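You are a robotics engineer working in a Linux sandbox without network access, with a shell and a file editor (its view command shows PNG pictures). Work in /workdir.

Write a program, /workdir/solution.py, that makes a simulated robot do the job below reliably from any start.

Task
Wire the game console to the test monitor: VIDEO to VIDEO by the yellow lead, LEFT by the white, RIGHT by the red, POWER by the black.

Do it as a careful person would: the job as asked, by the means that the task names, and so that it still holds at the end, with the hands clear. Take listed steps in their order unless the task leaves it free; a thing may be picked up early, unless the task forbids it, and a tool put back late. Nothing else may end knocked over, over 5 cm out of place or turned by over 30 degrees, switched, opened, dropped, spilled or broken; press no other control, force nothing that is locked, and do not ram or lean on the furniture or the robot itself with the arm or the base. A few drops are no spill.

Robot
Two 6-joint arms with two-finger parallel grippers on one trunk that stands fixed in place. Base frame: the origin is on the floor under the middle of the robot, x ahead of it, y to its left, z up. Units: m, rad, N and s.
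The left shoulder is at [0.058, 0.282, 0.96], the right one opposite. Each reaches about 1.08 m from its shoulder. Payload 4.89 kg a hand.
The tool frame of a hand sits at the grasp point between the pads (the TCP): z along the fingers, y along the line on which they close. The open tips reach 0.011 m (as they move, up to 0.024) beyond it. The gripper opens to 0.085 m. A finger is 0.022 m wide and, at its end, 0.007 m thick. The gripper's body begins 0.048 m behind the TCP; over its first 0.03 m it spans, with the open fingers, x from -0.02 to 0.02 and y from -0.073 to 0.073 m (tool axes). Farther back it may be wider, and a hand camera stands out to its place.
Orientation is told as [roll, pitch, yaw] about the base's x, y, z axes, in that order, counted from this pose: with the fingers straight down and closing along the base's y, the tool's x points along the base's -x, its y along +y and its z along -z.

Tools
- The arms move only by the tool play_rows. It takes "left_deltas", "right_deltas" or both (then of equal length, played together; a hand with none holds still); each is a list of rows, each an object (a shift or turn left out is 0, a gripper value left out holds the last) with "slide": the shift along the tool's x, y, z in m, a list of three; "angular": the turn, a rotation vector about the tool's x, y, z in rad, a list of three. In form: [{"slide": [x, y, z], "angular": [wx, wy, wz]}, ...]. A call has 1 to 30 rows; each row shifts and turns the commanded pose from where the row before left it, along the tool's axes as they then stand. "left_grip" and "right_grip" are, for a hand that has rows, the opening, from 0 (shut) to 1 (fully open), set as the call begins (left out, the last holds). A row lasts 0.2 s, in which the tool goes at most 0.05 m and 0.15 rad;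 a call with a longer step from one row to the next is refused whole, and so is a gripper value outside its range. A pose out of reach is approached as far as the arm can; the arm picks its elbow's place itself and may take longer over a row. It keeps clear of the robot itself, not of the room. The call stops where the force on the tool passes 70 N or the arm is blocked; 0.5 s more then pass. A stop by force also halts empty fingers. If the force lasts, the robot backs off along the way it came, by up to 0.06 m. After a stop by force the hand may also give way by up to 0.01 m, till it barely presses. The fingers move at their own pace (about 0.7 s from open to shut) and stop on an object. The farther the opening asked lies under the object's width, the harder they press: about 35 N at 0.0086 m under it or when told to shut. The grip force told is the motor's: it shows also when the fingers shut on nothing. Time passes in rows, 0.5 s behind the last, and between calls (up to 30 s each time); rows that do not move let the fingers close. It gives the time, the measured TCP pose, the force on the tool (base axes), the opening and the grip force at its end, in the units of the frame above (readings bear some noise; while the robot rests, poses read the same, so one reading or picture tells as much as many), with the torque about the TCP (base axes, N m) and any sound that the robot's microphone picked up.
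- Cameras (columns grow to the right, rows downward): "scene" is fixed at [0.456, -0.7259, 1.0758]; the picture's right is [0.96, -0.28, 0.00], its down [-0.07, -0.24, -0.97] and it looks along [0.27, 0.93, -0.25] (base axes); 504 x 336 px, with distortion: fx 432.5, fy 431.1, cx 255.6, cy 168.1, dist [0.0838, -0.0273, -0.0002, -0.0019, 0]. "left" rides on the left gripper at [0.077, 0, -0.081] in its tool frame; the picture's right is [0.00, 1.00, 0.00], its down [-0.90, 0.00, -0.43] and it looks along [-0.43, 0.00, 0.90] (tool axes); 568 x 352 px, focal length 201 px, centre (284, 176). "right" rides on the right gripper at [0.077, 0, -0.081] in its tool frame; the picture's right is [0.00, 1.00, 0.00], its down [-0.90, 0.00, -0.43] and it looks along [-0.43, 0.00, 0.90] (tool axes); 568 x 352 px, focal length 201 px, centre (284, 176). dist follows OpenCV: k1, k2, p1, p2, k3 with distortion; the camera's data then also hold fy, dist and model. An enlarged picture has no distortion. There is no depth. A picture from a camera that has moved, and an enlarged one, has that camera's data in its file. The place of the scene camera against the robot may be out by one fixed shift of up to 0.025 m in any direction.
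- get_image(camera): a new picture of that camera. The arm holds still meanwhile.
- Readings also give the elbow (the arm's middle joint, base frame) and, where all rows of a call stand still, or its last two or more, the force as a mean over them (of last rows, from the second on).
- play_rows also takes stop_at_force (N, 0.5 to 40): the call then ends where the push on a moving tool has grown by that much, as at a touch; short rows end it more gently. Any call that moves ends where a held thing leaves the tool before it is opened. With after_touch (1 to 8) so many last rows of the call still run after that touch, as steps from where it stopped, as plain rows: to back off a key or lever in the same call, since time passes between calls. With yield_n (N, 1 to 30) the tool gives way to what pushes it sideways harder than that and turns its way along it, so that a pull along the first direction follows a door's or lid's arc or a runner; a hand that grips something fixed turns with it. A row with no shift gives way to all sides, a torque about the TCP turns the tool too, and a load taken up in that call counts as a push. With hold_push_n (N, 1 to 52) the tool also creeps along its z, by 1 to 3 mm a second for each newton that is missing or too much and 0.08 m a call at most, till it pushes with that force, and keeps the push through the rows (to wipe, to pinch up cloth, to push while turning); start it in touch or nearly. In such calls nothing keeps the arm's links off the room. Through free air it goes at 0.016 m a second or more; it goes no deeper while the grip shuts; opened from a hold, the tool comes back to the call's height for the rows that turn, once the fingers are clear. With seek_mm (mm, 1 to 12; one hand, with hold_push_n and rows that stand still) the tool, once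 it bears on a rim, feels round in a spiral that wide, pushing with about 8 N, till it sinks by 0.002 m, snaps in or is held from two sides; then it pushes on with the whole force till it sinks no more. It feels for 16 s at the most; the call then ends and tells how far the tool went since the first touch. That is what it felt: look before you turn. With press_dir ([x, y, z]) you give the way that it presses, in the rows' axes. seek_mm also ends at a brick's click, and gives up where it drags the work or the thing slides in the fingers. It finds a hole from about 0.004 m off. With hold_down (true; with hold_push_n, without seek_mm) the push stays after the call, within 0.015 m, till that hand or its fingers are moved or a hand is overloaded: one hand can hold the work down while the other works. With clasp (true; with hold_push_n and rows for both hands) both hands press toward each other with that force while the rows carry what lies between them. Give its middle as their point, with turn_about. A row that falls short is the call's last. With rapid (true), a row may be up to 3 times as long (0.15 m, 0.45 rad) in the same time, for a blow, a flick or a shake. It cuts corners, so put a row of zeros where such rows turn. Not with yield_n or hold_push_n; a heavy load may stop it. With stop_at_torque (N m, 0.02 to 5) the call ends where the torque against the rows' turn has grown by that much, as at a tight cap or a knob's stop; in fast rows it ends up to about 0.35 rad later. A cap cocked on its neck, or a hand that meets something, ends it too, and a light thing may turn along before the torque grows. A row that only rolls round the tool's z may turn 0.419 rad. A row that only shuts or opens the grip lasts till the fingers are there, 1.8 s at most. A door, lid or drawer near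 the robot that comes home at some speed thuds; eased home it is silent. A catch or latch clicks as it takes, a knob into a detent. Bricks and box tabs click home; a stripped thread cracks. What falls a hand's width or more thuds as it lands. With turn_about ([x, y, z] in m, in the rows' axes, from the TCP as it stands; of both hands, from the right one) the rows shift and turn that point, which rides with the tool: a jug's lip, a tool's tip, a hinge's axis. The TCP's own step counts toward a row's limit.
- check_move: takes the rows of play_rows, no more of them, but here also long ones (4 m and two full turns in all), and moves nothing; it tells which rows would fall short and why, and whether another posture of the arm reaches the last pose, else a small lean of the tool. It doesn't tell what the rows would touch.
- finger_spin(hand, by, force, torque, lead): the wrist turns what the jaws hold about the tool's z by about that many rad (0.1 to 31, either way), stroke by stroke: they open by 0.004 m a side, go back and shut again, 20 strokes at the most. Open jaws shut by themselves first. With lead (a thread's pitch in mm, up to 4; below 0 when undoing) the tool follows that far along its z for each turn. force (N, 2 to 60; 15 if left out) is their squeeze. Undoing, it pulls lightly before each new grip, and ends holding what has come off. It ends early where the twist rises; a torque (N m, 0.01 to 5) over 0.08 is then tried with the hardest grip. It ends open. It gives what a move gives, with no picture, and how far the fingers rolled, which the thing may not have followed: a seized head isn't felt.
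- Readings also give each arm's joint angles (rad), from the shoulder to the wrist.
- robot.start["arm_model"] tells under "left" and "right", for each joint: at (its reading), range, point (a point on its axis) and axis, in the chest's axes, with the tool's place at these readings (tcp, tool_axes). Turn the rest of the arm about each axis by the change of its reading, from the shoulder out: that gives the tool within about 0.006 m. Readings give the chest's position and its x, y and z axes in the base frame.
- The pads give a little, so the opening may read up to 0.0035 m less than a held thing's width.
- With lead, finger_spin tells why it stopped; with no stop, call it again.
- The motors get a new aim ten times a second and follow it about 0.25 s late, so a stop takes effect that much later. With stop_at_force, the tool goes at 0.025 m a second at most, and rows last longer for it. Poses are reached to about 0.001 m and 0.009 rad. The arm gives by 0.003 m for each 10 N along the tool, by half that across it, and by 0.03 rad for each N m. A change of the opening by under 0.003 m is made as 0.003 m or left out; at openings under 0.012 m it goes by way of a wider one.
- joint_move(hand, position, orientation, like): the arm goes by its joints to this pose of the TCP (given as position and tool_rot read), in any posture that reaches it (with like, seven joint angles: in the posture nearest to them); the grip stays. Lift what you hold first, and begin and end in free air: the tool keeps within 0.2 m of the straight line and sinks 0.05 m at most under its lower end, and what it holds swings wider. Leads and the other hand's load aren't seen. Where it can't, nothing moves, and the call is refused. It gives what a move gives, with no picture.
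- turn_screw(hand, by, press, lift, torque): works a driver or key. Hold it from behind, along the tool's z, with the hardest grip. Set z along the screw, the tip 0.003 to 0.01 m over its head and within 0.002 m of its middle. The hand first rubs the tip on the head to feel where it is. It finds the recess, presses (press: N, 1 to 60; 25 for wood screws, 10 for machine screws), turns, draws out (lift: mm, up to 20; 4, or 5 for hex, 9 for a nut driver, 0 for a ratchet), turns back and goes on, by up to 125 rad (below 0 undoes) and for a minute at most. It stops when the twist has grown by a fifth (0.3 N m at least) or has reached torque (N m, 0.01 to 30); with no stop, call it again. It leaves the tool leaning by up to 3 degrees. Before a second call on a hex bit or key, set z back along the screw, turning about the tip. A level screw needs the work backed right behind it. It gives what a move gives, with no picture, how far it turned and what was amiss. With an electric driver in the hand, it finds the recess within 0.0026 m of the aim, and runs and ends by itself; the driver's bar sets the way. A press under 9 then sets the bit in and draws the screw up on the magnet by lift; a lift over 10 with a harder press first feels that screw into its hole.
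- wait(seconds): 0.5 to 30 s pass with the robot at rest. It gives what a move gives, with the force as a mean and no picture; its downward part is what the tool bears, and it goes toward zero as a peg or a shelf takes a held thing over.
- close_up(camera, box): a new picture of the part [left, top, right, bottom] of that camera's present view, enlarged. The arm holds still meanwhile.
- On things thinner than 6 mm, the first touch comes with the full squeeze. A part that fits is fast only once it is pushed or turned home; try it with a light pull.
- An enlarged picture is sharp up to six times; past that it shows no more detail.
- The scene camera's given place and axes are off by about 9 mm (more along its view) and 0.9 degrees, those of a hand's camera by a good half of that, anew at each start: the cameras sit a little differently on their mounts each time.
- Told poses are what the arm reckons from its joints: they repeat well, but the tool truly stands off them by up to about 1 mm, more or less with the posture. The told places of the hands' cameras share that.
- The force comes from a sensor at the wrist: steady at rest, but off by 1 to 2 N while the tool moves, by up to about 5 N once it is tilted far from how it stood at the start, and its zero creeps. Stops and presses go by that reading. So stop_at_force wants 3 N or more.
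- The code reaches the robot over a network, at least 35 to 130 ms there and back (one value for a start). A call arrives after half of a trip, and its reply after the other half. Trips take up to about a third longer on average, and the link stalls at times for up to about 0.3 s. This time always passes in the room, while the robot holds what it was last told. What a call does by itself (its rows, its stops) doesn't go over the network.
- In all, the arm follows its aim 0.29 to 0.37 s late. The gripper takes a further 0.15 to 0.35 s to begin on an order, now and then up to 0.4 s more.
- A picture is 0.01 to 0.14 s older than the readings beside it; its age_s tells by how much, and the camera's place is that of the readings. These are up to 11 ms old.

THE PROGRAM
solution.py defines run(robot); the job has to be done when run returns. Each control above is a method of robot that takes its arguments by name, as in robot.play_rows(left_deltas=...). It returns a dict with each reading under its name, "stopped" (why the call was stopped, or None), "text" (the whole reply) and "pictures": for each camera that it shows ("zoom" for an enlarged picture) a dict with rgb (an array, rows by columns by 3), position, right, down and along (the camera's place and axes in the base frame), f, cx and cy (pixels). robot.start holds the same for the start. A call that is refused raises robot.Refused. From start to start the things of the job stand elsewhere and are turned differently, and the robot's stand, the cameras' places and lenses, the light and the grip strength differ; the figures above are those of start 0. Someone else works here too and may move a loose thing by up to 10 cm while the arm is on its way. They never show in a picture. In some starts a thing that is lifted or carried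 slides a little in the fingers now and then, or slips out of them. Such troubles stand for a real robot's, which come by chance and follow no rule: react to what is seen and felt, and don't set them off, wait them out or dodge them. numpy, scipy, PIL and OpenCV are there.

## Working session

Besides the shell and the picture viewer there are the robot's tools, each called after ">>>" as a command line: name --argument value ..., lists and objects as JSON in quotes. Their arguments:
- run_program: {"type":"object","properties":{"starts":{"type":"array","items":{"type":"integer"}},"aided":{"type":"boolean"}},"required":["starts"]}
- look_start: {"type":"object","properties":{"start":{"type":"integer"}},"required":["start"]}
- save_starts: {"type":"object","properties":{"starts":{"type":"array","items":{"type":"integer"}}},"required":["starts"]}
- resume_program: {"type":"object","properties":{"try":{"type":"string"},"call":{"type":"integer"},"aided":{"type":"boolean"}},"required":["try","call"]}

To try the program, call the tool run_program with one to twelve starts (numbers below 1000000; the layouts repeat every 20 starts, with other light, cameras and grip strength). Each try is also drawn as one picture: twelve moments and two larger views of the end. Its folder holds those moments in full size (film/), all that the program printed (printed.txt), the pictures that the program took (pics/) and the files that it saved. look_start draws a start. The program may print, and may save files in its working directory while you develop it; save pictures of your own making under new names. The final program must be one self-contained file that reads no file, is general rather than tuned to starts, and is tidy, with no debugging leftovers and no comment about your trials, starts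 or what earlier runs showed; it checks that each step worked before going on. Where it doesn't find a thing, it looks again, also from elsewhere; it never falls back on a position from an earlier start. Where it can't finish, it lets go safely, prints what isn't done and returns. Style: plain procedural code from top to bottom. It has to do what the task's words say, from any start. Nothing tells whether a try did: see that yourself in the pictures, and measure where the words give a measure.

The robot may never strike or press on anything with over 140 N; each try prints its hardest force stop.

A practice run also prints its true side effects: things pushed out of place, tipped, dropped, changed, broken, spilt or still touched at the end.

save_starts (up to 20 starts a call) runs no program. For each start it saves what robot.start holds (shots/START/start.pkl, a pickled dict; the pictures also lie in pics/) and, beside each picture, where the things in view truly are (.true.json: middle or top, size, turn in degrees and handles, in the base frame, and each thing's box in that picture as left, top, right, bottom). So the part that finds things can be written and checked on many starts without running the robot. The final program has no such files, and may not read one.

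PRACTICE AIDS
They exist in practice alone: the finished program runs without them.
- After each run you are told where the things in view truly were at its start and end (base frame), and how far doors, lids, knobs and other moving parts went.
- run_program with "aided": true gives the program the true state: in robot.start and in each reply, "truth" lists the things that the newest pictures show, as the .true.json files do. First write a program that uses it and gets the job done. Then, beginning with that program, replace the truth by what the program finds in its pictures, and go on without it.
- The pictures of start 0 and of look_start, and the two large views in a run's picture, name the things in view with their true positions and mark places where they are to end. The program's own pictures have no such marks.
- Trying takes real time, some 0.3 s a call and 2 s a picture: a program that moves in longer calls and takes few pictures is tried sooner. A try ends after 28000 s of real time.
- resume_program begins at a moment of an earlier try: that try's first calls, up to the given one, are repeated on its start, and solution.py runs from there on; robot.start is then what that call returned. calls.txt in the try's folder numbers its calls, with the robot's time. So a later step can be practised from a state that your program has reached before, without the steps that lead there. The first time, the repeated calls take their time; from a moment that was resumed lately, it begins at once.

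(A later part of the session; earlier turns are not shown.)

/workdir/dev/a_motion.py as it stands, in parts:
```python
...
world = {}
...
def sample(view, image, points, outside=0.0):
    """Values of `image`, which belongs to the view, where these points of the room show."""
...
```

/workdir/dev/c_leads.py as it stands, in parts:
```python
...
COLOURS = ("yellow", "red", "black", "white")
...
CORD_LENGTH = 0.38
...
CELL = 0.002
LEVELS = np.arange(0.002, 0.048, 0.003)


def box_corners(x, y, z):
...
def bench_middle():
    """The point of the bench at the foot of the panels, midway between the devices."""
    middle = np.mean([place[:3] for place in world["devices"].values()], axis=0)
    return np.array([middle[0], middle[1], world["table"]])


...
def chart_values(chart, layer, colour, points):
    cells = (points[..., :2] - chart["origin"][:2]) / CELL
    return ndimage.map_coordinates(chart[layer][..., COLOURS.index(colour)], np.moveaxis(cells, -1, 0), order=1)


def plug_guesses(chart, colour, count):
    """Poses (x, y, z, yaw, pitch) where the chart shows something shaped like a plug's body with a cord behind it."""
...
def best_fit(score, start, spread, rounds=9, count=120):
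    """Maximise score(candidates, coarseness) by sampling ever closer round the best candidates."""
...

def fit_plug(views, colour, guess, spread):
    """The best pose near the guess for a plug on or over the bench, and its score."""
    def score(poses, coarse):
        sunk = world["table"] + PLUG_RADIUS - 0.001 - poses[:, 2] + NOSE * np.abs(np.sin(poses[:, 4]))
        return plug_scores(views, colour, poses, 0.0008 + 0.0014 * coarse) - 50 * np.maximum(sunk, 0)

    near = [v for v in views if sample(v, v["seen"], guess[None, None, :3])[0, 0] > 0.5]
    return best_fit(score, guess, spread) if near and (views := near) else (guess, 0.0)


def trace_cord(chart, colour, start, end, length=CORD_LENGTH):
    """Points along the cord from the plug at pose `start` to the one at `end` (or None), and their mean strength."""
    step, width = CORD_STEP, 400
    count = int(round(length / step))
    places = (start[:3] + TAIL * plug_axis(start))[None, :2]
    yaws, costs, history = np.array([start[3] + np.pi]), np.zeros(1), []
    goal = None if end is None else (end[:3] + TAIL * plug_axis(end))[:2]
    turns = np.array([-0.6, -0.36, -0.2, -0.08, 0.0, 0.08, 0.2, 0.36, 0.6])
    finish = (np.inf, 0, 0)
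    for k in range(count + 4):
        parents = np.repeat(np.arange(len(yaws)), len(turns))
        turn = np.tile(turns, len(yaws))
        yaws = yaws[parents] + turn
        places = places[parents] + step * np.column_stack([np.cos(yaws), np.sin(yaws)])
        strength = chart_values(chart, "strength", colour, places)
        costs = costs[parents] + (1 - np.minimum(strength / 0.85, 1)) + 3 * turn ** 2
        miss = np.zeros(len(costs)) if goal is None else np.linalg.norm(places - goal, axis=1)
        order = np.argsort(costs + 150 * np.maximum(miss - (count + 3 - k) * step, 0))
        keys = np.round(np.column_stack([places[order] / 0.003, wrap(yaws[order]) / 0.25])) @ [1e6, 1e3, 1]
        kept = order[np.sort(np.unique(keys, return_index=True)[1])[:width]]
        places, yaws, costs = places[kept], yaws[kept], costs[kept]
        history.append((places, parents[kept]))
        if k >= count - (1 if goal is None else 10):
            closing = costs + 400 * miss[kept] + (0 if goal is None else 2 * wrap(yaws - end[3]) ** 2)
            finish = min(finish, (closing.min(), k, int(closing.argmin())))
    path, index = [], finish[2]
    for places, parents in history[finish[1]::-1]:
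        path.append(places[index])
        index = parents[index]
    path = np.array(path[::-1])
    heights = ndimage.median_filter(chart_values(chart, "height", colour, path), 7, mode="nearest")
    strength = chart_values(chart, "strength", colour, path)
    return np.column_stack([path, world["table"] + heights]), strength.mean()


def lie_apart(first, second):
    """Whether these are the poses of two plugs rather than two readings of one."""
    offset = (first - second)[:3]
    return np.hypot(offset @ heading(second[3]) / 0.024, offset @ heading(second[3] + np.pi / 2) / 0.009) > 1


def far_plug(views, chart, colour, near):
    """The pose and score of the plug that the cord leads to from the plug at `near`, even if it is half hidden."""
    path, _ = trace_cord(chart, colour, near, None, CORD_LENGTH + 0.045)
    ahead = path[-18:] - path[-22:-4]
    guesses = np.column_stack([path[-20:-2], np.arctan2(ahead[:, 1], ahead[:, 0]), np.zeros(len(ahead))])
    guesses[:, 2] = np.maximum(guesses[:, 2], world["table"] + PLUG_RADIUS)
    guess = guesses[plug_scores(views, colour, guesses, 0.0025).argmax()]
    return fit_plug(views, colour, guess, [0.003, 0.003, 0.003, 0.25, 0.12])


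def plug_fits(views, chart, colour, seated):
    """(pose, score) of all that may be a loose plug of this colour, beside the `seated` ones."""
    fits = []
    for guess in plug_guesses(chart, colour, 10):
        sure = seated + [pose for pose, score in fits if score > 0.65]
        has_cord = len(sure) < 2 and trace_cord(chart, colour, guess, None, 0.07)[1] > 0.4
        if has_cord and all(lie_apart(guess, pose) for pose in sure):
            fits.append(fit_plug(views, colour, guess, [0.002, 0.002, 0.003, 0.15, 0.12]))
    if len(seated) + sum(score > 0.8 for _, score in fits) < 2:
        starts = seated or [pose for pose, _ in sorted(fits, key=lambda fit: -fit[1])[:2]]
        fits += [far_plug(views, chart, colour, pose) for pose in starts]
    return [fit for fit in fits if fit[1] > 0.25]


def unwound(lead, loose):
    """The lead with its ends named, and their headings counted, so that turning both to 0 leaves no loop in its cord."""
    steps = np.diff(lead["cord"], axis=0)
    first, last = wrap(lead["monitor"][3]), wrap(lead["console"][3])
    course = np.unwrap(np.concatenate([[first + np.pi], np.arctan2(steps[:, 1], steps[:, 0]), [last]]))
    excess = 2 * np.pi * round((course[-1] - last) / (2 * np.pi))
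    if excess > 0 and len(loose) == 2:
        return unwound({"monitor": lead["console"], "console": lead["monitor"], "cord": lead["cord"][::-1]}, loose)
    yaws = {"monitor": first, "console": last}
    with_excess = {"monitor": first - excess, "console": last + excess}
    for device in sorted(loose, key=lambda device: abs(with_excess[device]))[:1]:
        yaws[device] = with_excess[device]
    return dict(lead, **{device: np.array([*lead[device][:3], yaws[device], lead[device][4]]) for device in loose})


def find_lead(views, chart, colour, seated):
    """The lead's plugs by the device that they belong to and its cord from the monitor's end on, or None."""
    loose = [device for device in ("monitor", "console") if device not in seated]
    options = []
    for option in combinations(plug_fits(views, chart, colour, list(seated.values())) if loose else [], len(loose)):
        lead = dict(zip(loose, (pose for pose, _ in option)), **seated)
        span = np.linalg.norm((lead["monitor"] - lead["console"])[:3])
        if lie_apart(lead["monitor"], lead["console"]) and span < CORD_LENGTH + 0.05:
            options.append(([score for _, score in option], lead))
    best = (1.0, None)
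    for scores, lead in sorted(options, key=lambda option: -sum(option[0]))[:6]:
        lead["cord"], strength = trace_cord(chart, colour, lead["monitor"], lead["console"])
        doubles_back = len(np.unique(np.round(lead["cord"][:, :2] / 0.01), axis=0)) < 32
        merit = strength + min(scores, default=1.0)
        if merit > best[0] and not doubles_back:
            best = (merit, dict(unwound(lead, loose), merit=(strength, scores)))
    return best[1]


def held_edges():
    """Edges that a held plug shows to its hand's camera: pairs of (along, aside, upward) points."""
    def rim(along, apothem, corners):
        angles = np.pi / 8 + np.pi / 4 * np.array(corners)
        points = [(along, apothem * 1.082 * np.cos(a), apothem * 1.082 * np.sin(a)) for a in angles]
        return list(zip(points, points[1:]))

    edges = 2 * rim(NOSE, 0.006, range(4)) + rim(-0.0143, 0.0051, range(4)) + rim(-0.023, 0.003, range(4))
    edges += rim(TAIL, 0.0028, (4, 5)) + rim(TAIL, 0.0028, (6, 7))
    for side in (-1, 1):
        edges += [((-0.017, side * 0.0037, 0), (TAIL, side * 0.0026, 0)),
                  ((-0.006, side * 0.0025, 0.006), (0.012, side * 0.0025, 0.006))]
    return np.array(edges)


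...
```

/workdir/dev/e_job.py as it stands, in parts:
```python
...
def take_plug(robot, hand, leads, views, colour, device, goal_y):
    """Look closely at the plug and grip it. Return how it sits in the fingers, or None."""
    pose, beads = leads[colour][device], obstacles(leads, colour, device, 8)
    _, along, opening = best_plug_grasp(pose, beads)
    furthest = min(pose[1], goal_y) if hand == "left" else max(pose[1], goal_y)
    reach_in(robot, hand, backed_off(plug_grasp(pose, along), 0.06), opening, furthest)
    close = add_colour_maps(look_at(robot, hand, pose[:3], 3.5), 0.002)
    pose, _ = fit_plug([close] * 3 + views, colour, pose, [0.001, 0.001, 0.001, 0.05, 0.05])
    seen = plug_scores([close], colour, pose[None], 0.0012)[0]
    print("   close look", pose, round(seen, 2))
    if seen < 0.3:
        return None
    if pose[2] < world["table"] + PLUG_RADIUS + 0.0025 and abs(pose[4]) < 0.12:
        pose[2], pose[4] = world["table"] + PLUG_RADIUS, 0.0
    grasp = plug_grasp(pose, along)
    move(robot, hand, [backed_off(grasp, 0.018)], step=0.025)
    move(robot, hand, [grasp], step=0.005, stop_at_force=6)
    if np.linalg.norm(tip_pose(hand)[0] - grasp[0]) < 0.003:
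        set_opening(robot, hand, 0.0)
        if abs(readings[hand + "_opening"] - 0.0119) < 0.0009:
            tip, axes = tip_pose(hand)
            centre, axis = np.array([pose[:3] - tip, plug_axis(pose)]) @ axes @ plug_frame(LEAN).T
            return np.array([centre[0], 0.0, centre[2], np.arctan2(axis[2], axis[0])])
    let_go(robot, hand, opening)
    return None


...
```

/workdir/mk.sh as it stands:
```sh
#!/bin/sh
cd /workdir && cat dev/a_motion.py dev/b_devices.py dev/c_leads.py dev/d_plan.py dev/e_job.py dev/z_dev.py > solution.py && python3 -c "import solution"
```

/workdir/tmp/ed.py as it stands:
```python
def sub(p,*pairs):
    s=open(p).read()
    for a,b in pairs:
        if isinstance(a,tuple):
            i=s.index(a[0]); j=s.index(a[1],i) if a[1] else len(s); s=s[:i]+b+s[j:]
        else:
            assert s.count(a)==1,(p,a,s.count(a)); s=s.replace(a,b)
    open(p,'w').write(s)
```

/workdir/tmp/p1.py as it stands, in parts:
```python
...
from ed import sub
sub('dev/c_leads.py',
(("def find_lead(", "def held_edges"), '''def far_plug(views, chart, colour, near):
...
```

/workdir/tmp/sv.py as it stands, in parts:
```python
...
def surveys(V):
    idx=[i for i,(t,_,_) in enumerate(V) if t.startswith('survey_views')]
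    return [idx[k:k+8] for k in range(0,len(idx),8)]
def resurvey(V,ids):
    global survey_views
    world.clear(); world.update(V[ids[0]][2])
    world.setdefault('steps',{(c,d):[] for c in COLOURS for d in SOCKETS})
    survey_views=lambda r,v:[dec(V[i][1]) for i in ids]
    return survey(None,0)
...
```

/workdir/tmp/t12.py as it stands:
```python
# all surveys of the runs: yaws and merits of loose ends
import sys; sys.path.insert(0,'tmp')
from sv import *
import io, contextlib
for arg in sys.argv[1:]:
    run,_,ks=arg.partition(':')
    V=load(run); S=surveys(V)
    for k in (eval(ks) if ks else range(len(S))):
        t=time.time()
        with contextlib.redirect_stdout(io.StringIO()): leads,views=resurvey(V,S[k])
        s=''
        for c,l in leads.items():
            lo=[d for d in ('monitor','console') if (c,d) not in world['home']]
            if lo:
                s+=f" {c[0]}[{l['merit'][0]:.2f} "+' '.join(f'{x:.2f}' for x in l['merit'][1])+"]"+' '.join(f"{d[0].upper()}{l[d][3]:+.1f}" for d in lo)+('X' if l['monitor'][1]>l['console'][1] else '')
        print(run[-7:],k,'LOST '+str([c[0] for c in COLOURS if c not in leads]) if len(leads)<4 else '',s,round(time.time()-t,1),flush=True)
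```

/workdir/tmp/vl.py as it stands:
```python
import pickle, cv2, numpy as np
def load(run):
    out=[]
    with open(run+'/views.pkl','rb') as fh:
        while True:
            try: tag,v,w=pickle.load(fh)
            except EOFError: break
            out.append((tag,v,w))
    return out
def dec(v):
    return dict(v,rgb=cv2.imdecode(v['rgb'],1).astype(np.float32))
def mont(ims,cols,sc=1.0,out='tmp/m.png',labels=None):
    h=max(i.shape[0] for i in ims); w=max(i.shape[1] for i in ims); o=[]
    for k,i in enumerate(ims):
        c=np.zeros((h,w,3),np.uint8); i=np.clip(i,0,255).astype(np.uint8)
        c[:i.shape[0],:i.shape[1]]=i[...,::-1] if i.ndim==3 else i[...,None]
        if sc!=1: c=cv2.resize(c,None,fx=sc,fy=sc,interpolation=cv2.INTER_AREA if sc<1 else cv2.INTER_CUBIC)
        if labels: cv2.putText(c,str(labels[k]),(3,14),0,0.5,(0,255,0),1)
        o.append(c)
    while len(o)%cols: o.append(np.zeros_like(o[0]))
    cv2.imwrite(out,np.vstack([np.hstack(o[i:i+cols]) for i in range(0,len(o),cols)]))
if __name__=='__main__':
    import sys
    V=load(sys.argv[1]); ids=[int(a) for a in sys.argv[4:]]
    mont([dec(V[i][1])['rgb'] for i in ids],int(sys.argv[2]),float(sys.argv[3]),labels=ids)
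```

```bash
cd /workdir && python3 tmp/sv.py runs/010_start110 6 9 >/dev/null
```

```text
(no output)
```

View /workdir/tmp/m.png

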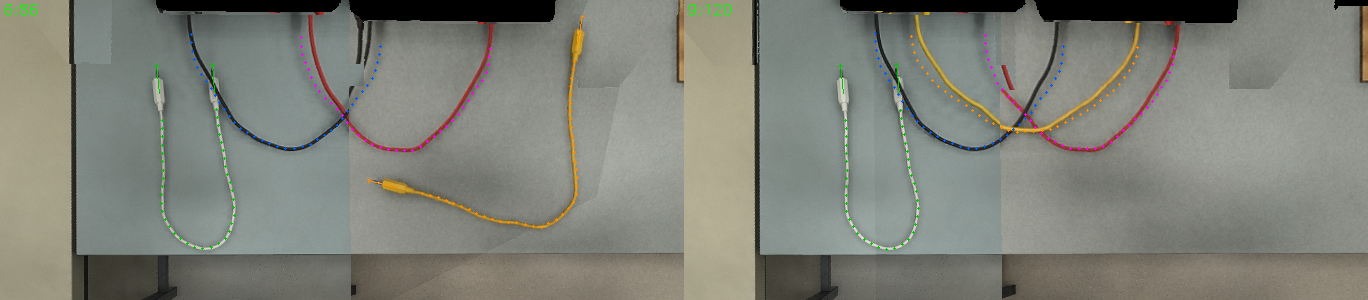

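```bash
cd /workdir && cat > tmp/p2.py <<'EOF'
import sys; sys.path.insert(0,'tmp')
from ed import sub
sub('dev/c_leads.py',
('''    strength = chart_values(chart, "strength", colour, path)
    return np.column_stack([path, world["table"] + heights]), strength.mean()
''','''    return np.column_stack([path, world["table"] + heights]), finish[0] / len(path)
'''),
('''    """Points along the cord from the plug at pose `start` to the one at `end` (or None), and their mean strength."""''',
 '''    """Points along the cord from the plug at pose `start` to the one at `end` (or None), and their misfit (0 to 1)."""'''),
("trace_cord(chart, colour, guess, None, 0.07)[1] > 0.4","trace_cord(chart, colour, guess, None, 0.07)[1] < 0.6"),
('''        fits += [far_plug(views, chart, colour, pose) for pose in starts]
''','''        fits += [fit_plug(views, colour, pose * [1, 1, 1, 1, -1] + [0, 0, 0, np.pi, 0], [0.003, 0.003, 0.002, 0.15, 0.12])
                 for pose, score in fits if 0.45 < score < 0.75]
        fits += [far_plug(views, chart, colour, pose) for pose in starts]
'''),
('''        lead["cord"], strength = trace_cord(chart, colour, lead["monitor"], lead["console"])
''','''        lead["cord"], misfit = trace_cord(chart, colour, lead["monitor"], lead["console"])
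        strength = 1 - misfit
        world.setdefault("opts", []).append((colour, round(misfit, 2), np.round(scores, 2).tolist(), np.round([lead[d][:2] for d in loose], 2).tolist(), len(np.unique(np.round(lead["cord"][:, :2] / 0.01), axis=0))))
'''))
EOF
python3 tmp/p2.py
cat > tmp/t13.py <<'EOF'
import sys; sys.path.insert(0,'tmp')
from sv import *
import io, contextlib
for arg in sys.argv[1:]:
    run,_,ks=arg.partition(':')
    V=load(run); S=surveys(V)
    for k in (eval(ks) if ks else range(len(S))):
        with contextlib.redirect_stdout(io.StringIO()): leads,views=resurvey(V,S[k])
        for c in COLOURS:
            o=[x[1:] for x in world.get('opts',[]) if x[0]==c]
            if len(o)>1 or c not in leads or o[0][0]>0.2: print(run[-7:],k,c,'' if c in leads else 'LOST',*o[:5],sep='\n     ' if len(o)>1 else ' ')
EOF
python3 tmp/t13.py runs/010_start105:"(6,6,13)" runs/010_start110:"(6,8,9,9,9)" 2>&1 | cut -c1-150
```

```text
tart105
     6
     yellow
     
     (np.float64(0.07), [0.86, 0.88], [[0.7, -0.24], [0.66, -0.22]], 45)
     (np.float64(0.07), [0.86, 0.87], [[0.7, -0.24], [0.66, -0.22]], 44)
     (np.float64(0.26), [0.86, 0.58], [[0.7, -0.24], [0.67, -0.22]], 43)
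     (np.float64(0.24), [0.86, 0.43], [[0.7, -0.24], [0.66, -0.22]], 47)
     (np.float64(0.08), [0.86, 0.38], [[0.7, -0.24], [0.67, -0.21]], 43)
tart105
     6
     white
     
     (np.float64(0.04), [0.79], [[0.55, 0.01]], 43)
     (np.float64(0.04), [0.79], [[0.55, 0.01]], 44)
tart105
     6
     yellow
     
     (np.float64(0.07), [0.86, 0.88], [[0.7, -0.24], [0.66, -0.22]], 44)
     (np.float64(0.07), [0.86, 0.88], [[0.7, -0.24], [0.66, -0.22]], 44)
     (np.float64(0.07), [0.86, 0.87], [[0.7, -0.24], [0.66, -0.22]], 44)
     (np.float64(0.25), [0.86, 0.58], [[0.7, -0.24], [0.66, -0.22]], 41)
     (np.float64(0.24), [0.86, 0.58], [[0.7, -0.24], [0.67, -0.22]], 42)
tart105
     6
     white
     
     (np.float64(0.04), [0.79], [[0.55, 0.01]], 43)
     (np.float64(0.04), [0.79], [[0.55, 0.01]], 42)
tart105
     13
     yellow
     LOST
     (np.float64(0.69), [0.55], [[0.45, -0.27]], 44)
     (np.float64(0.76), [0.49], [[0.45, -0.27]], 44)
     (np.float64(0.77), [0.35], [[0.46, -0.27]], 42)
     (np.float64(0.79), [0.33], [[0.48, -0.27]], 40)
     (np.float64(0.82), [0.31], [[0.49, -0.28]], 44)
tart105 13 red  (np.float64(0.89), [], [], 41)
tart105 13 black  (np.float64(0.77), [], [], 46)
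tart105 13 white  (np.float64(0.44), [], [], 35)
tart110
     6
     white
     
     (np.float64(0.09), [0.81, 0.29], [[0.64, 0.26], [0.63, 0.2]], 40)
     (np.float64(0.28), [0.42, 0.45], [[0.68, -0.42], [0.7, -0.39]], 24)
     (np.float64(0.21), [0.42, 0.44], [[0.68, -0.42], [0.7, -0.39]], 22)
     (np.float64(0.19), [0.4, 0.45], [[0.67, -0.41], [0.7, -0.39]], 25)
     (np.float64(0.28), [0.4, 0.44], [[0.67, -0.41], [0.7, -0.39]], 27)
tart110
     8
     white
     
     (np.float64(0.06), [0.8, 0.45], [[0.64, 0.26], [0.64, 0.19]], 41)
     (np.float64(0.29), [0.8, 0.26], [[0.64, 0.26], [0.42, 0.26]], 39)
     (np.float64(0.2), [0.44, 0.42], [[0.68, -0.41], [0.71, -0.39]], 23)
     (np.float64(0.18), [0.42, 0.44], [[0.69, -0.42], [0.68, -0.41]], 26)
     (np.float64(0.28), [0.42, 0.42], [[0.69, -0.42], [0.71, -0.39]], 26)
tart110
     9
     white
     
     (np.float64(0.25), [0.77, 0.3], [[0.64, 0.26], [0.46, 0.23]], 39)
     (np.float64(0.28), [0.77, 0.28], [[0.64, 0.26], [0.46, 0.18]], 41)
     (np.float64(0.1), [0.77, 0.27], [[0.64, 0.26], [0.63, 0.2]], 39)
     (np.float64(0.35), [0.35, 0.51], [[0.68, -0.42], [0.67, -0.41]], 26)
     (np.float64(0.21), [0.35, 0.51], [[0.68, -0.42], [0.67, -0.41]], 30)
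tart110
     9
     white
     
     (np.float64(0.24), [0.77, 0.3], [[0.64, 0.26], [0.46, 0.23]], 38)
     (np.float64(0.28), [0.77, 0.28], [[0.64, 0.26], [0.46, 0.18]], 40)
     (np.float64(0.09), [0.77, 0.27], [[0.64, 0.26], [0.62, 0.2]], 40)
     (np.float64(0.2), [0.34, 0.38], [[0.68, -0.42], [0.67, -0.41]], 32)
     (np.float64(0.29), [0.38, 0.34], [[0.67, -0.41], [0.7, -0.42]], 26)
tart110
     9
     white
     
     (np.float64(0.26), [0.77, 0.29], [[0.64, 0.26], [0.46, 0.23]], 41)
     (np.float64(0.09), [0.77, 0.29], [[0.64, 0.26], [0.63, 0.2]], 39)
     (np.float64(0.3), [0.44, 0.51], [[0.71, -0.39], [0.67, -0.41]], 28)
     (np.float64(0.17), [0.51, 0.44], [[0.67, -0.41], [0.71, -0.39]], 22)
     (np.float64(0.39), [0.37, 0.51], [[0.71, -0.41], [0.67, -0.41]], 25)
```

```bash
cd /workdir && cat > tmp/p3.py <<'EOF'
import sys; sys.path.insert(0,'tmp')
from ed import sub
sub('dev/c_leads.py',
(("def plug_fits(", "def unwound"), '''def plug_fits(views, chart, colour, seated):
    """(pose, score) of all that may be a loose plug of this colour, beside the `seated` ones; the best first."""
    fits = []
    for guess in plug_guesses(chart, colour, 10):
        sure = seated + [pose for pose, score in fits if score > 0.65]
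        has_cord = len(sure) < 2 and trace_cord(chart, colour, guess, None, 0.07)[1] < 0.6
        if has_cord and all(lie_apart(guess, pose) for pose in sure):
            fits.append(fit_plug(views, colour, guess, 0.002, 0.15))
    turned = [pose * [1, 1, 1, 1, -1] + [0, 0, 0, np.pi, 0] for pose, score in fits if 0.45 < score < 0.75]
    fits += [fit_plug(views, colour, pose, 0.003, 0.15) for pose in turned]
    fits.sort(key=lambda fit: -fit[1])
    fits += [far_plug(views, chart, colour, pose) for pose in seated or [pose for pose, _ in fits[:2]]]
    distinct = []
    for pose, score in sorted(fits, key=lambda fit: -fit[1]):
        if score > 0.15 and all(lie_apart(pose, other) or np.cos(pose[3] - other[3]) < 0.8 for other, _ in distinct):
            distinct.append((pose, score))
    return distinct


'''),
(("def find_lead(", "def held_edges"), '''def find_lead(views, chart, colour, seated):
    """The lead's plugs by the device that they belong to and its cord from the monitor's end on, or None."""
    loose = [device for device in ("monitor", "console") if device not in seated]
    if not loose:
        return dict(seated, cord=trace_cord(chart, colour, seated["monitor"], seated["console"])[0])
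    options = []
    for option in combinations(plug_fits(views, chart, colour, list(seated.values())), len(loose)):
        lead = dict(zip(loose, (pose for pose, _ in option)), **seated)
        span = np.linalg.norm((lead["monitor"] - lead["console"])[:3])
        if lie_apart(lead["monitor"], lead["console"]) and span < CORD_LENGTH + 0.05:
            options.append((np.mean([score for _, score in option] + [0.9] * len(seated)), lead))
    best = (0.1, None)
    for score, lead in sorted(options, key=lambda option: -option[0])[:10]:
        if score > best[0]:
            lead["cord"], misfit = trace_cord(chart, colour, lead["monitor"], lead["console"])
            doubles_back = len(np.unique(np.round(lead["cord"][:, :2] / 0.01), axis=0)) < 32
            if score - 2 * misfit > best[0] and not doubles_back:
                best = (score - 2 * misfit, dict(unwound(lead, loose), merit=(misfit, [score])))
    return best[1]


'''),
('''def fit_plug(views, colour, guess, spread):
    """The best pose near the guess for a plug on or over the bench, and its score."""''',
'''def fit_plug(views, colour, guess, shift, turn):
    """The best pose for a plug on or over the bench, within about this shift and turn of the guess, and its score."""'''),
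('''    near = [v for v in views if sample(v, v["seen"], guess[None, None, :3])[0, 0] > 0.5]
    return best_fit(score, guess, spread) if near and (views := near) else (guess, 0.0)
''','''    views = [view for view in views if sample(view, view["seen"], guess[None, None, :3])[0, 0] > 0.5]
    return best_fit(score, guess, [shift, shift, min(1.5 * shift, 0.003), turn, min(turn, 0.12)]) if views else (guess, 0.0)
'''),
("fit_plug(views, colour, guess, [0.003, 0.003, 0.003, 0.25, 0.12])","fit_plug(views, colour, guess, 0.003, 0.25)"))
sub('dev/e_job.py',("[0.001, 0.001, 0.001, 0.05, 0.05])","0.001, 0.05)"))
EOF
python3 tmp/p3.py
(python3 tmp/t12.py runs/010_start105:"range(0,13)" runs/010_start110 runs/010_start104 runs/010_start101 runs/010_start102 runs/009_start13 > tmp/o1.txt &
python3 tmp/t12.py runs/009_start18 runs/009_start16 runs/009_start6 runs/010_start107 runs/010_start108 runs/010_start109 > tmp/o2.txt; wait)
cat tmp/o1.txt tmp/o2.txt | python3 -c "
import sys,re
n=0
for l in sys.stdin:
    n+=1
    m=re.findall(r'\[(\d\.\d+) (\d\.\d+)\]',l); y=[abs(float(a)) for a in re.findall(r'[MC]([+-]\d+\.\d)',l)]
    if 'LOST' in l or 'X' in l or any(float(a)>0.15 or float(b)<0.65 for a,b in m) or any(a>1.7 for a in y): print(l.rstrip())
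print(n)"
```

```text
tart105 2   y[0.06 0.89]M-0.5 C-0.7 r[0.07 0.90]M-0.3 b[0.06 0.76]M-0.6 w[0.16 0.82]M-0.2 C-0.2 4.5
tart105 4   y[0.07 0.85]M-0.4 C-0.8X w[0.05 0.87]M-0.2 C-0.2 3.3
tart105 5   y[0.06 0.87]M-0.4 C-0.8X w[0.03 0.82]M-1.1 C+0.3 3.4
tart105 6   y[0.07 0.87]M-0.4 C-0.8X w[0.04 0.85]M-1.3 3.0
tart105 7   y[0.07 0.87]M-0.4 C-0.8X 2.5
tart105 8   y[0.06 0.86]M-0.8 C-1.9X 2.0
tart105 9   y[0.08 0.91]M+4.4 C+1.1 1.9
tart105 10   y[0.10 0.83]C-3.3 1.7
tart105 11   y[0.13 0.88]C-2.9 1.6
tart105 12   y[0.10 0.87]C-2.6 1.5
tart110 5   y[0.04 0.88]M+0.4 C+0.4 w[0.07 0.62]M+0.1 C+0.1 2.9
tart110 6   y[0.03 0.89]M-0.2 C+1.3 w[0.07 0.55]M+0.3 C+0.1 3.1
tart110 7   y[0.04 0.90]C+1.4 w[0.08 0.55]M+0.3 C+0.1 3.1
tart110 8   w[0.06 0.55]M+0.3 C+0.1 2.2
tart110 9   w[0.09 0.53]M+0.3 C+0.1 2.7
tart110 11   w[0.08 0.62]M+0.1 C+0.1 2.5
tart104 2   y[0.05 0.86]M+0.5 C+0.5 b[0.04 0.61]M+0.1 C+0.1 w[0.10 0.73]M+0.2 C+0.3 4.1
tart104 3   y[0.05 0.85]M+0.5 C+0.5 b[0.03 0.73]M-0.5 w[0.20 0.70]M+0.2 C+0.3 3.7
tart104 4   y[0.05 0.87]M+0.5 C+0.5 b[0.04 0.82]M-0.8 w[0.16 0.67]M+0.2 C+0.3 4.0
tart104 9   y[0.04 0.88]M+0.5 C+0.5 b[0.04 0.84]M-1.1 w[0.19 0.72]M-0.7 C+0.3 3.9
tart101 4   y[0.04 0.85]M-0.0 C-0.0 w[0.05 0.62]M-0.4 C-0.4 3.3
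tart101 5   y[0.04 0.85]M-0.0 C-0.0 w[0.04 0.63]M-0.4 C-0.4 3.6
start16 0   y[0.18 0.80]M+0.2 C+0.2 r[0.04 0.89]M-0.3 C-0.3 b[0.12 0.71]M+0.1 C+0.1 w[0.09 0.77]M+0.5 C+0.5 4.4
start16 1   y[0.17 0.80]M+0.2 C+0.2 r[0.04 0.89]M-1.1 b[0.13 0.64]M+0.1 C+0.1 w[0.16 0.78]M+0.5 C+0.5 4.4
start16 2   y[0.18 0.80]M+0.2 C+0.2 r[0.04 0.90]M-1.1 b[0.19 0.76]M-0.1 w[0.13 0.66]M+0.5 C+0.5 4.5
start16 3   y[0.17 0.71]M+0.2 C+0.2 b[0.18 0.75]M-0.3 w[0.04 0.69]M+0.5 C+0.5 5.0
start16 4   y[0.19 0.73]M+0.2 C+0.2 w[0.10 0.68]M+0.5 C+0.6 3.2
start16 5   y[0.18 0.72]M+0.2 C+0.2 w[0.05 0.63]M+0.6 C+0.6 3.9
start16 6   y[0.18 0.73]M+0.2 C+0.2 w[0.06 0.77]M+0.6 C+0.7 2.9
start16 7   y[0.18 0.72]M+0.2 C+0.2 w[0.05 0.81]M+0.6 C+0.8 3.7
start16 8   y[0.18 0.72]M+0.2 C+0.2 w[0.04 0.77]M+0.6 C+0.9 2.8
start16 9   y[0.18 0.73]M+0.2 C+0.2 w[0.04 0.76]M+0.7 C+0.9 2.6
start16 10   y[0.18 0.71]M+0.2 C+0.2 w[0.06 0.80]M+0.7 3.5
start16 11   y[0.17 0.72]M+0.2 C+0.2 2.0
start16 12   y[0.17 0.80]M+0.1 C-0.3 1.8
_start6 0   y[0.06 0.89]M-0.5 C-0.4 r[0.16 0.92]M+0.3 C+0.3 b[0.04 0.67]M+0.2 C+0.2 w[0.04 0.80]M-0.5 C-0.5 4.7
_start6 1   y[0.06 0.90]M-0.6 C-0.5 r[0.05 0.91]M-0.1 b[0.06 0.63]M+0.2 C+0.1 w[0.04 0.79]M-0.5 C-0.5 4.1
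_start6 14   y[0.05 0.89]C+2.3 1.9
_start6 15   y[0.06 0.90]C+1.9 1.6
tart108 0   y[0.05 0.86]M-0.0 C-0.0 r[0.31 0.85]M-0.2 C-0.2 b[0.06 0.72]M-0.5 C-0.5 w[0.07 0.79]M-0.3 C-0.3 4.6
tart108 1 LOST ['r']  y[0.05 0.86]M-0.0 C-0.0 b[0.11 0.83]C-0.1 w[0.07 0.79]M-0.3 C-0.3 3.7
tart108 2   y[0.04 0.87]M-0.0 C-0.0 r[0.21 0.64]M-0.2 C+2.8 w[0.08 0.71]M-0.3 C-0.3 4.2
tart108 3   y[0.05 0.87]C+0.2 r[0.31 0.93]M-0.2 C-0.1 w[0.07 0.71]M-0.3 C-0.3 3.6
tart108 4 LOST ['r']  w[0.08 0.71]M-0.3 C-0.3 3.7
179
```

```bash
cd /workdir && python3 tmp/sv.py runs/010_start108 0 1 2 4 >/dev/null; grep "^survey" runs/010_start108/printed.txt
```

```text
survey 0 yC yM bC bM wC wM lost: ['red'] -> ('black', 'monitor')
survey 1 yC yM bC wC wM lost: ['red'] -> ('black', 'console')
survey 2 yC yM wC wM? lost: ['red'] -> ('yellow', 'monitor')
survey 3 yC wC wM? lost: ['red'] -> ('yellow', 'console')
survey 4 rC rM? wC wM? lost: [] -> ('red', 'console')
survey 5 rM wC wM? lost: [] -> ('red', 'monitor')
survey 6 wC wM? lost: [] -> ('white', 'monitor')
survey 6 wC wM lost: [] -> ('white', 'monitor')
survey 6 wC wM lost: [] -> ('white', 'console')
survey 7 wM lost: [] -> ('white', 'monitor')
survey 8  lost: [] -> None
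```

View /workdir/tmp/m.png

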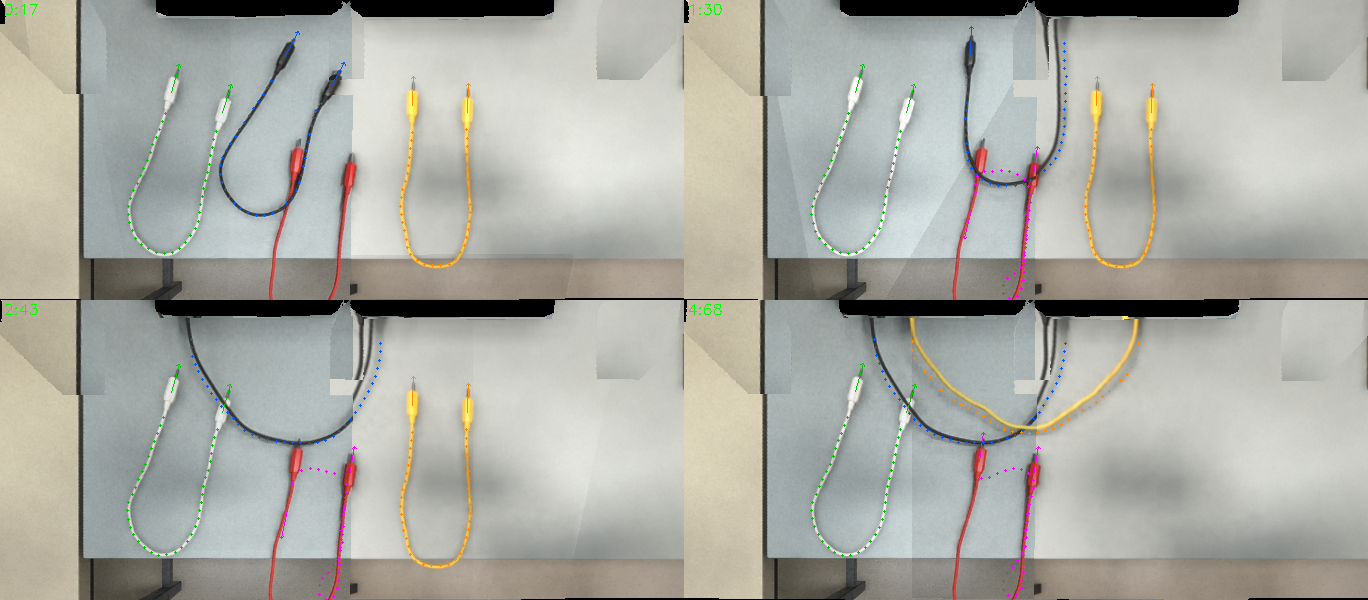

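```bash
cd /workdir && cat > tmp/p4.py <<'EOF'
import sys; sys.path.insert(0,'tmp')
from ed import sub
sub('dev/c_leads.py',
('''LEVELS = np.arange(0.002, 0.048, 0.003)
''','''LEVELS = np.arange(0.002, 0.048, 0.003)
BENCH_DEPTH = 0.29
'''),
('''        strength = chart_values(chart, "strength", colour, places)
''','''        may_hang = places[:, 0] < bench_middle()[0] - BENCH_DEPTH - 0.02
        strength = np.maximum(chart_values(chart, "strength", colour, places), 0.5 * may_hang)
'''),
('''    fits += [far_plug(views, chart, colour, pose) for pose in seated or [pose for pose, _ in fits[:2]]]
''','''    fits = [fit for fit in fits if fit[1] > 0.25]
    fits += [far_plug(views, chart, colour, pose) for pose in seated or [pose for pose, _ in fits[:2]]]
'''),
('''    fits.sort(key=lambda fit: -fit[1])
    fits = [fit for fit in fits if fit[1] > 0.25]
''','''    fits = sorted((fit for fit in fits if fit[1] > 0.25), key=lambda fit: -fit[1])
'''),
("if score > 0.15 and all(lie_apart","if all(lie_apart"),
("best = (0.1, None)","best = (0.05, None)"))
EOF
python3 tmp/p4.py
cat > tmp/flt.py <<'EOF'
import sys,re
n=0
for l in sys.stdin:
    n+=1
    m=re.findall(r'\[(\d\.\d+) (\d\.\d+)\]',l); y=[abs(float(a)) for a in re.findall(r'[MC]([+-]\d+\.\d)',l)]
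    if 'LOST' in l or 'X' in l or any(float(b)-2*float(a)<0.4 for a,b in m) or any(a>1.7 for a in y): print(l.rstrip())
print(n)
EOF
(python3 tmp/t12.py runs/010_start105:"range(8,13)" runs/010_start110 runs/010_start104 runs/010_start101 runs/010_start102 runs/009_start13 > tmp/o1.txt &
python3 tmp/t12.py runs/009_start18 runs/009_start16 runs/009_start6 runs/010_start107 runs/010_start108 runs/010_start109 > tmp/o2.txt; wait)
cat tmp/o1.txt tmp/o2.txt | python3 tmp/flt.py; grep tart108 tmp/o2.txt | head -6
```

```text
tart105 8   y[0.05 0.86]M-0.8 C-1.9X 2.5
tart105 9   y[0.09 0.91]M+4.4 C+1.1 2.4
tart105 10   y[0.11 0.83]C-3.3 1.8
tart105 11   y[0.13 0.88]C-2.9 1.6
tart105 12   y[0.10 0.87]C-2.6 1.6
tart104 3   y[0.05 0.85]M+0.5 C+0.5 b[0.04 0.73]M-0.5 w[0.21 0.70]M+0.2 C+0.3 4.1
tart104 4   y[0.05 0.87]M+0.5 C+0.5 b[0.03 0.82]M-0.8 w[0.16 0.69]M+0.2 C+0.3 4.5
tart104 9   y[0.04 0.88]M+0.5 C+0.5 b[0.03 0.84]M-1.1 w[0.19 0.72]M-0.7 C+0.3 4.3
start16 2   y[0.19 0.80]M+0.2 C+0.2 r[0.03 0.90]M-1.1 b[0.19 0.76]M-0.1 w[0.14 0.66]M+0.5 C+0.5 4.9
start16 3   y[0.17 0.71]M+0.2 C+0.2 b[0.18 0.75]M-0.3 w[0.04 0.68]M+0.5 C+0.5 5.4
start16 4   y[0.18 0.72]M+0.2 C+0.2 w[0.10 0.66]M+0.7 C+0.6 3.5
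start16 5   y[0.19 0.72]M+0.2 C+0.2 w[0.05 0.63]M+0.6 C+0.6 4.1
start16 6   y[0.19 0.73]M+0.2 C+0.2 w[0.06 0.77]M+0.6 C+0.7 2.9
start16 7   y[0.18 0.72]M+0.2 C+0.2 w[0.04 0.81]M+0.6 C+0.8 3.9
start16 8   y[0.18 0.72]M+0.2 C+0.2 w[0.04 0.77]M+0.6 C+0.9 3.6
start16 9   y[0.18 0.73]M+0.2 C+0.2 w[0.05 0.76]M+0.7 C+0.9 2.8
start16 10   y[0.19 0.71]M+0.2 C+0.2 w[0.06 0.80]M+0.7 3.9
start16 11   y[0.18 0.72]M+0.2 C+0.2 2.1
_start6 14   y[0.05 0.89]C+2.3 1.8
_start6 15   y[0.06 0.90]C+1.9 1.8
171
tart108 0   y[0.04 0.86]M-0.0 C-0.0 r[0.14 0.85]M-0.2 C-0.2 b[0.07 0.72]M-0.5 C-0.5 w[0.08 0.79]M-0.3 C-0.3 4.3
tart108 1   y[0.04 0.86]M-0.0 C-0.0 r[0.15 0.86]M-0.2 C-0.2 b[0.11 0.83]C-0.1 w[0.08 0.79]M-0.3 C-0.3 3.8
tart108 2   y[0.05 0.87]M-0.0 C-0.0 r[0.14 0.93]M-0.2 C-0.2 w[0.07 0.71]M-0.3 C-0.3 4.8
tart108 3   y[0.05 0.87]C+0.2 r[0.15 0.93]M-0.2 C-0.1 w[0.07 0.71]M-0.3 C-0.3 3.9
tart108 4   r[0.14 0.93]M-0.2 C-0.1 w[0.08 0.71]M-0.3 C-0.3 3.4
tart108 5   r[0.03 0.90]M-1.2 w[0.07 0.73]M-0.3 C-0.3 3.6
```

```bash
cd /workdir && grep -h "play_rows" runs/010_start10[1247]/calls.log | grep -E "lay_down|plug_in<see|let_go|pull_free" | python3 -c "
import sys,re,numpy as np
out=[]
for l in sys.stdin:
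    m=re.search(r'\| (left|right) \[(.*?)\] \[(.*?)\] F\[(.*?)\] o([\d.]+)',l)
    if m and 'push_home' not in l and 'slide' not in l:
        p,r,f=[np.array(eval(m.group(k))) for k in (2,3,4)]
        if p[2]>0.79: out.append((r[2],r[1],*f))
o=np.array(out)
for lo,hi in((-3,-1.2),(-1.2,-.5),(-.5,.5),(.5,1.2),(1.2,3)):
    k=(o[:,0]>lo)&(o[:,0]<=hi)
    if k.any(): print(lo,hi,k.sum(),o[k,2:].mean(0).round(1),o[k,2:].min(0),o[k,2:].max(0))
"; grep -h "stopped\|Stopped" runs/010_start105/calls.log | cut -c1-60,200-420 | head -5
```

```text
-1.2 -0.5 7 [0.4 0.  0. ] [-1.2 -0.6 -0.5] [1.  0.5 0.4]
-0.5 0.5 77 [-0.   0.2  0.1] [-1.1 -1.  -1.4] [1.3 2.1 1.2]
0.5 1.2 13 [ 0.2  0.1 -0.1] [-0.5 -0.6 -1.2] [1.1 1.3 1.4]
27 t=26.8 v=16 play_rows slide<seat_console {'stop_at_force'force on the tool changed by as much as was asked; the c
183 t=212.8 v=91 play_rows slide<push_home<plug_in<see_to {'d in row 16 (left hand): the force on the tool changed by as much as was asked; the 
350 t=414.1 v=178 play_rows move_both<reach_in<pull_free<see51 | right [0.573, -0.2418, 0.9121] [0.07, -0.038, 0.189] F[1.4, -0.8, -1.4] o0.0736 stops so far: 1, the hardest at 70 N stopped in row 4 (right hand): the force on the tool passed its limit at 70 N (the reading
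368 t=437.4 v=187 play_rows move_both<reach_in<take_plug<see51 | right [0.6037, -0.2353, 0.9236] [0.082, -0.168, 0.157] F[-0.4, -0.1, 0.4] o0.0419 stops so far: 2, the hardest at 83 N stopped in row 4 (right hand): the force on the tool passed its limit at 83 N (the reading
373 t=446.5 v=188 play_rows plug_in<see_to {'right_deltas': (right hand): the held thing left the tool; the commanded pose is now th
```

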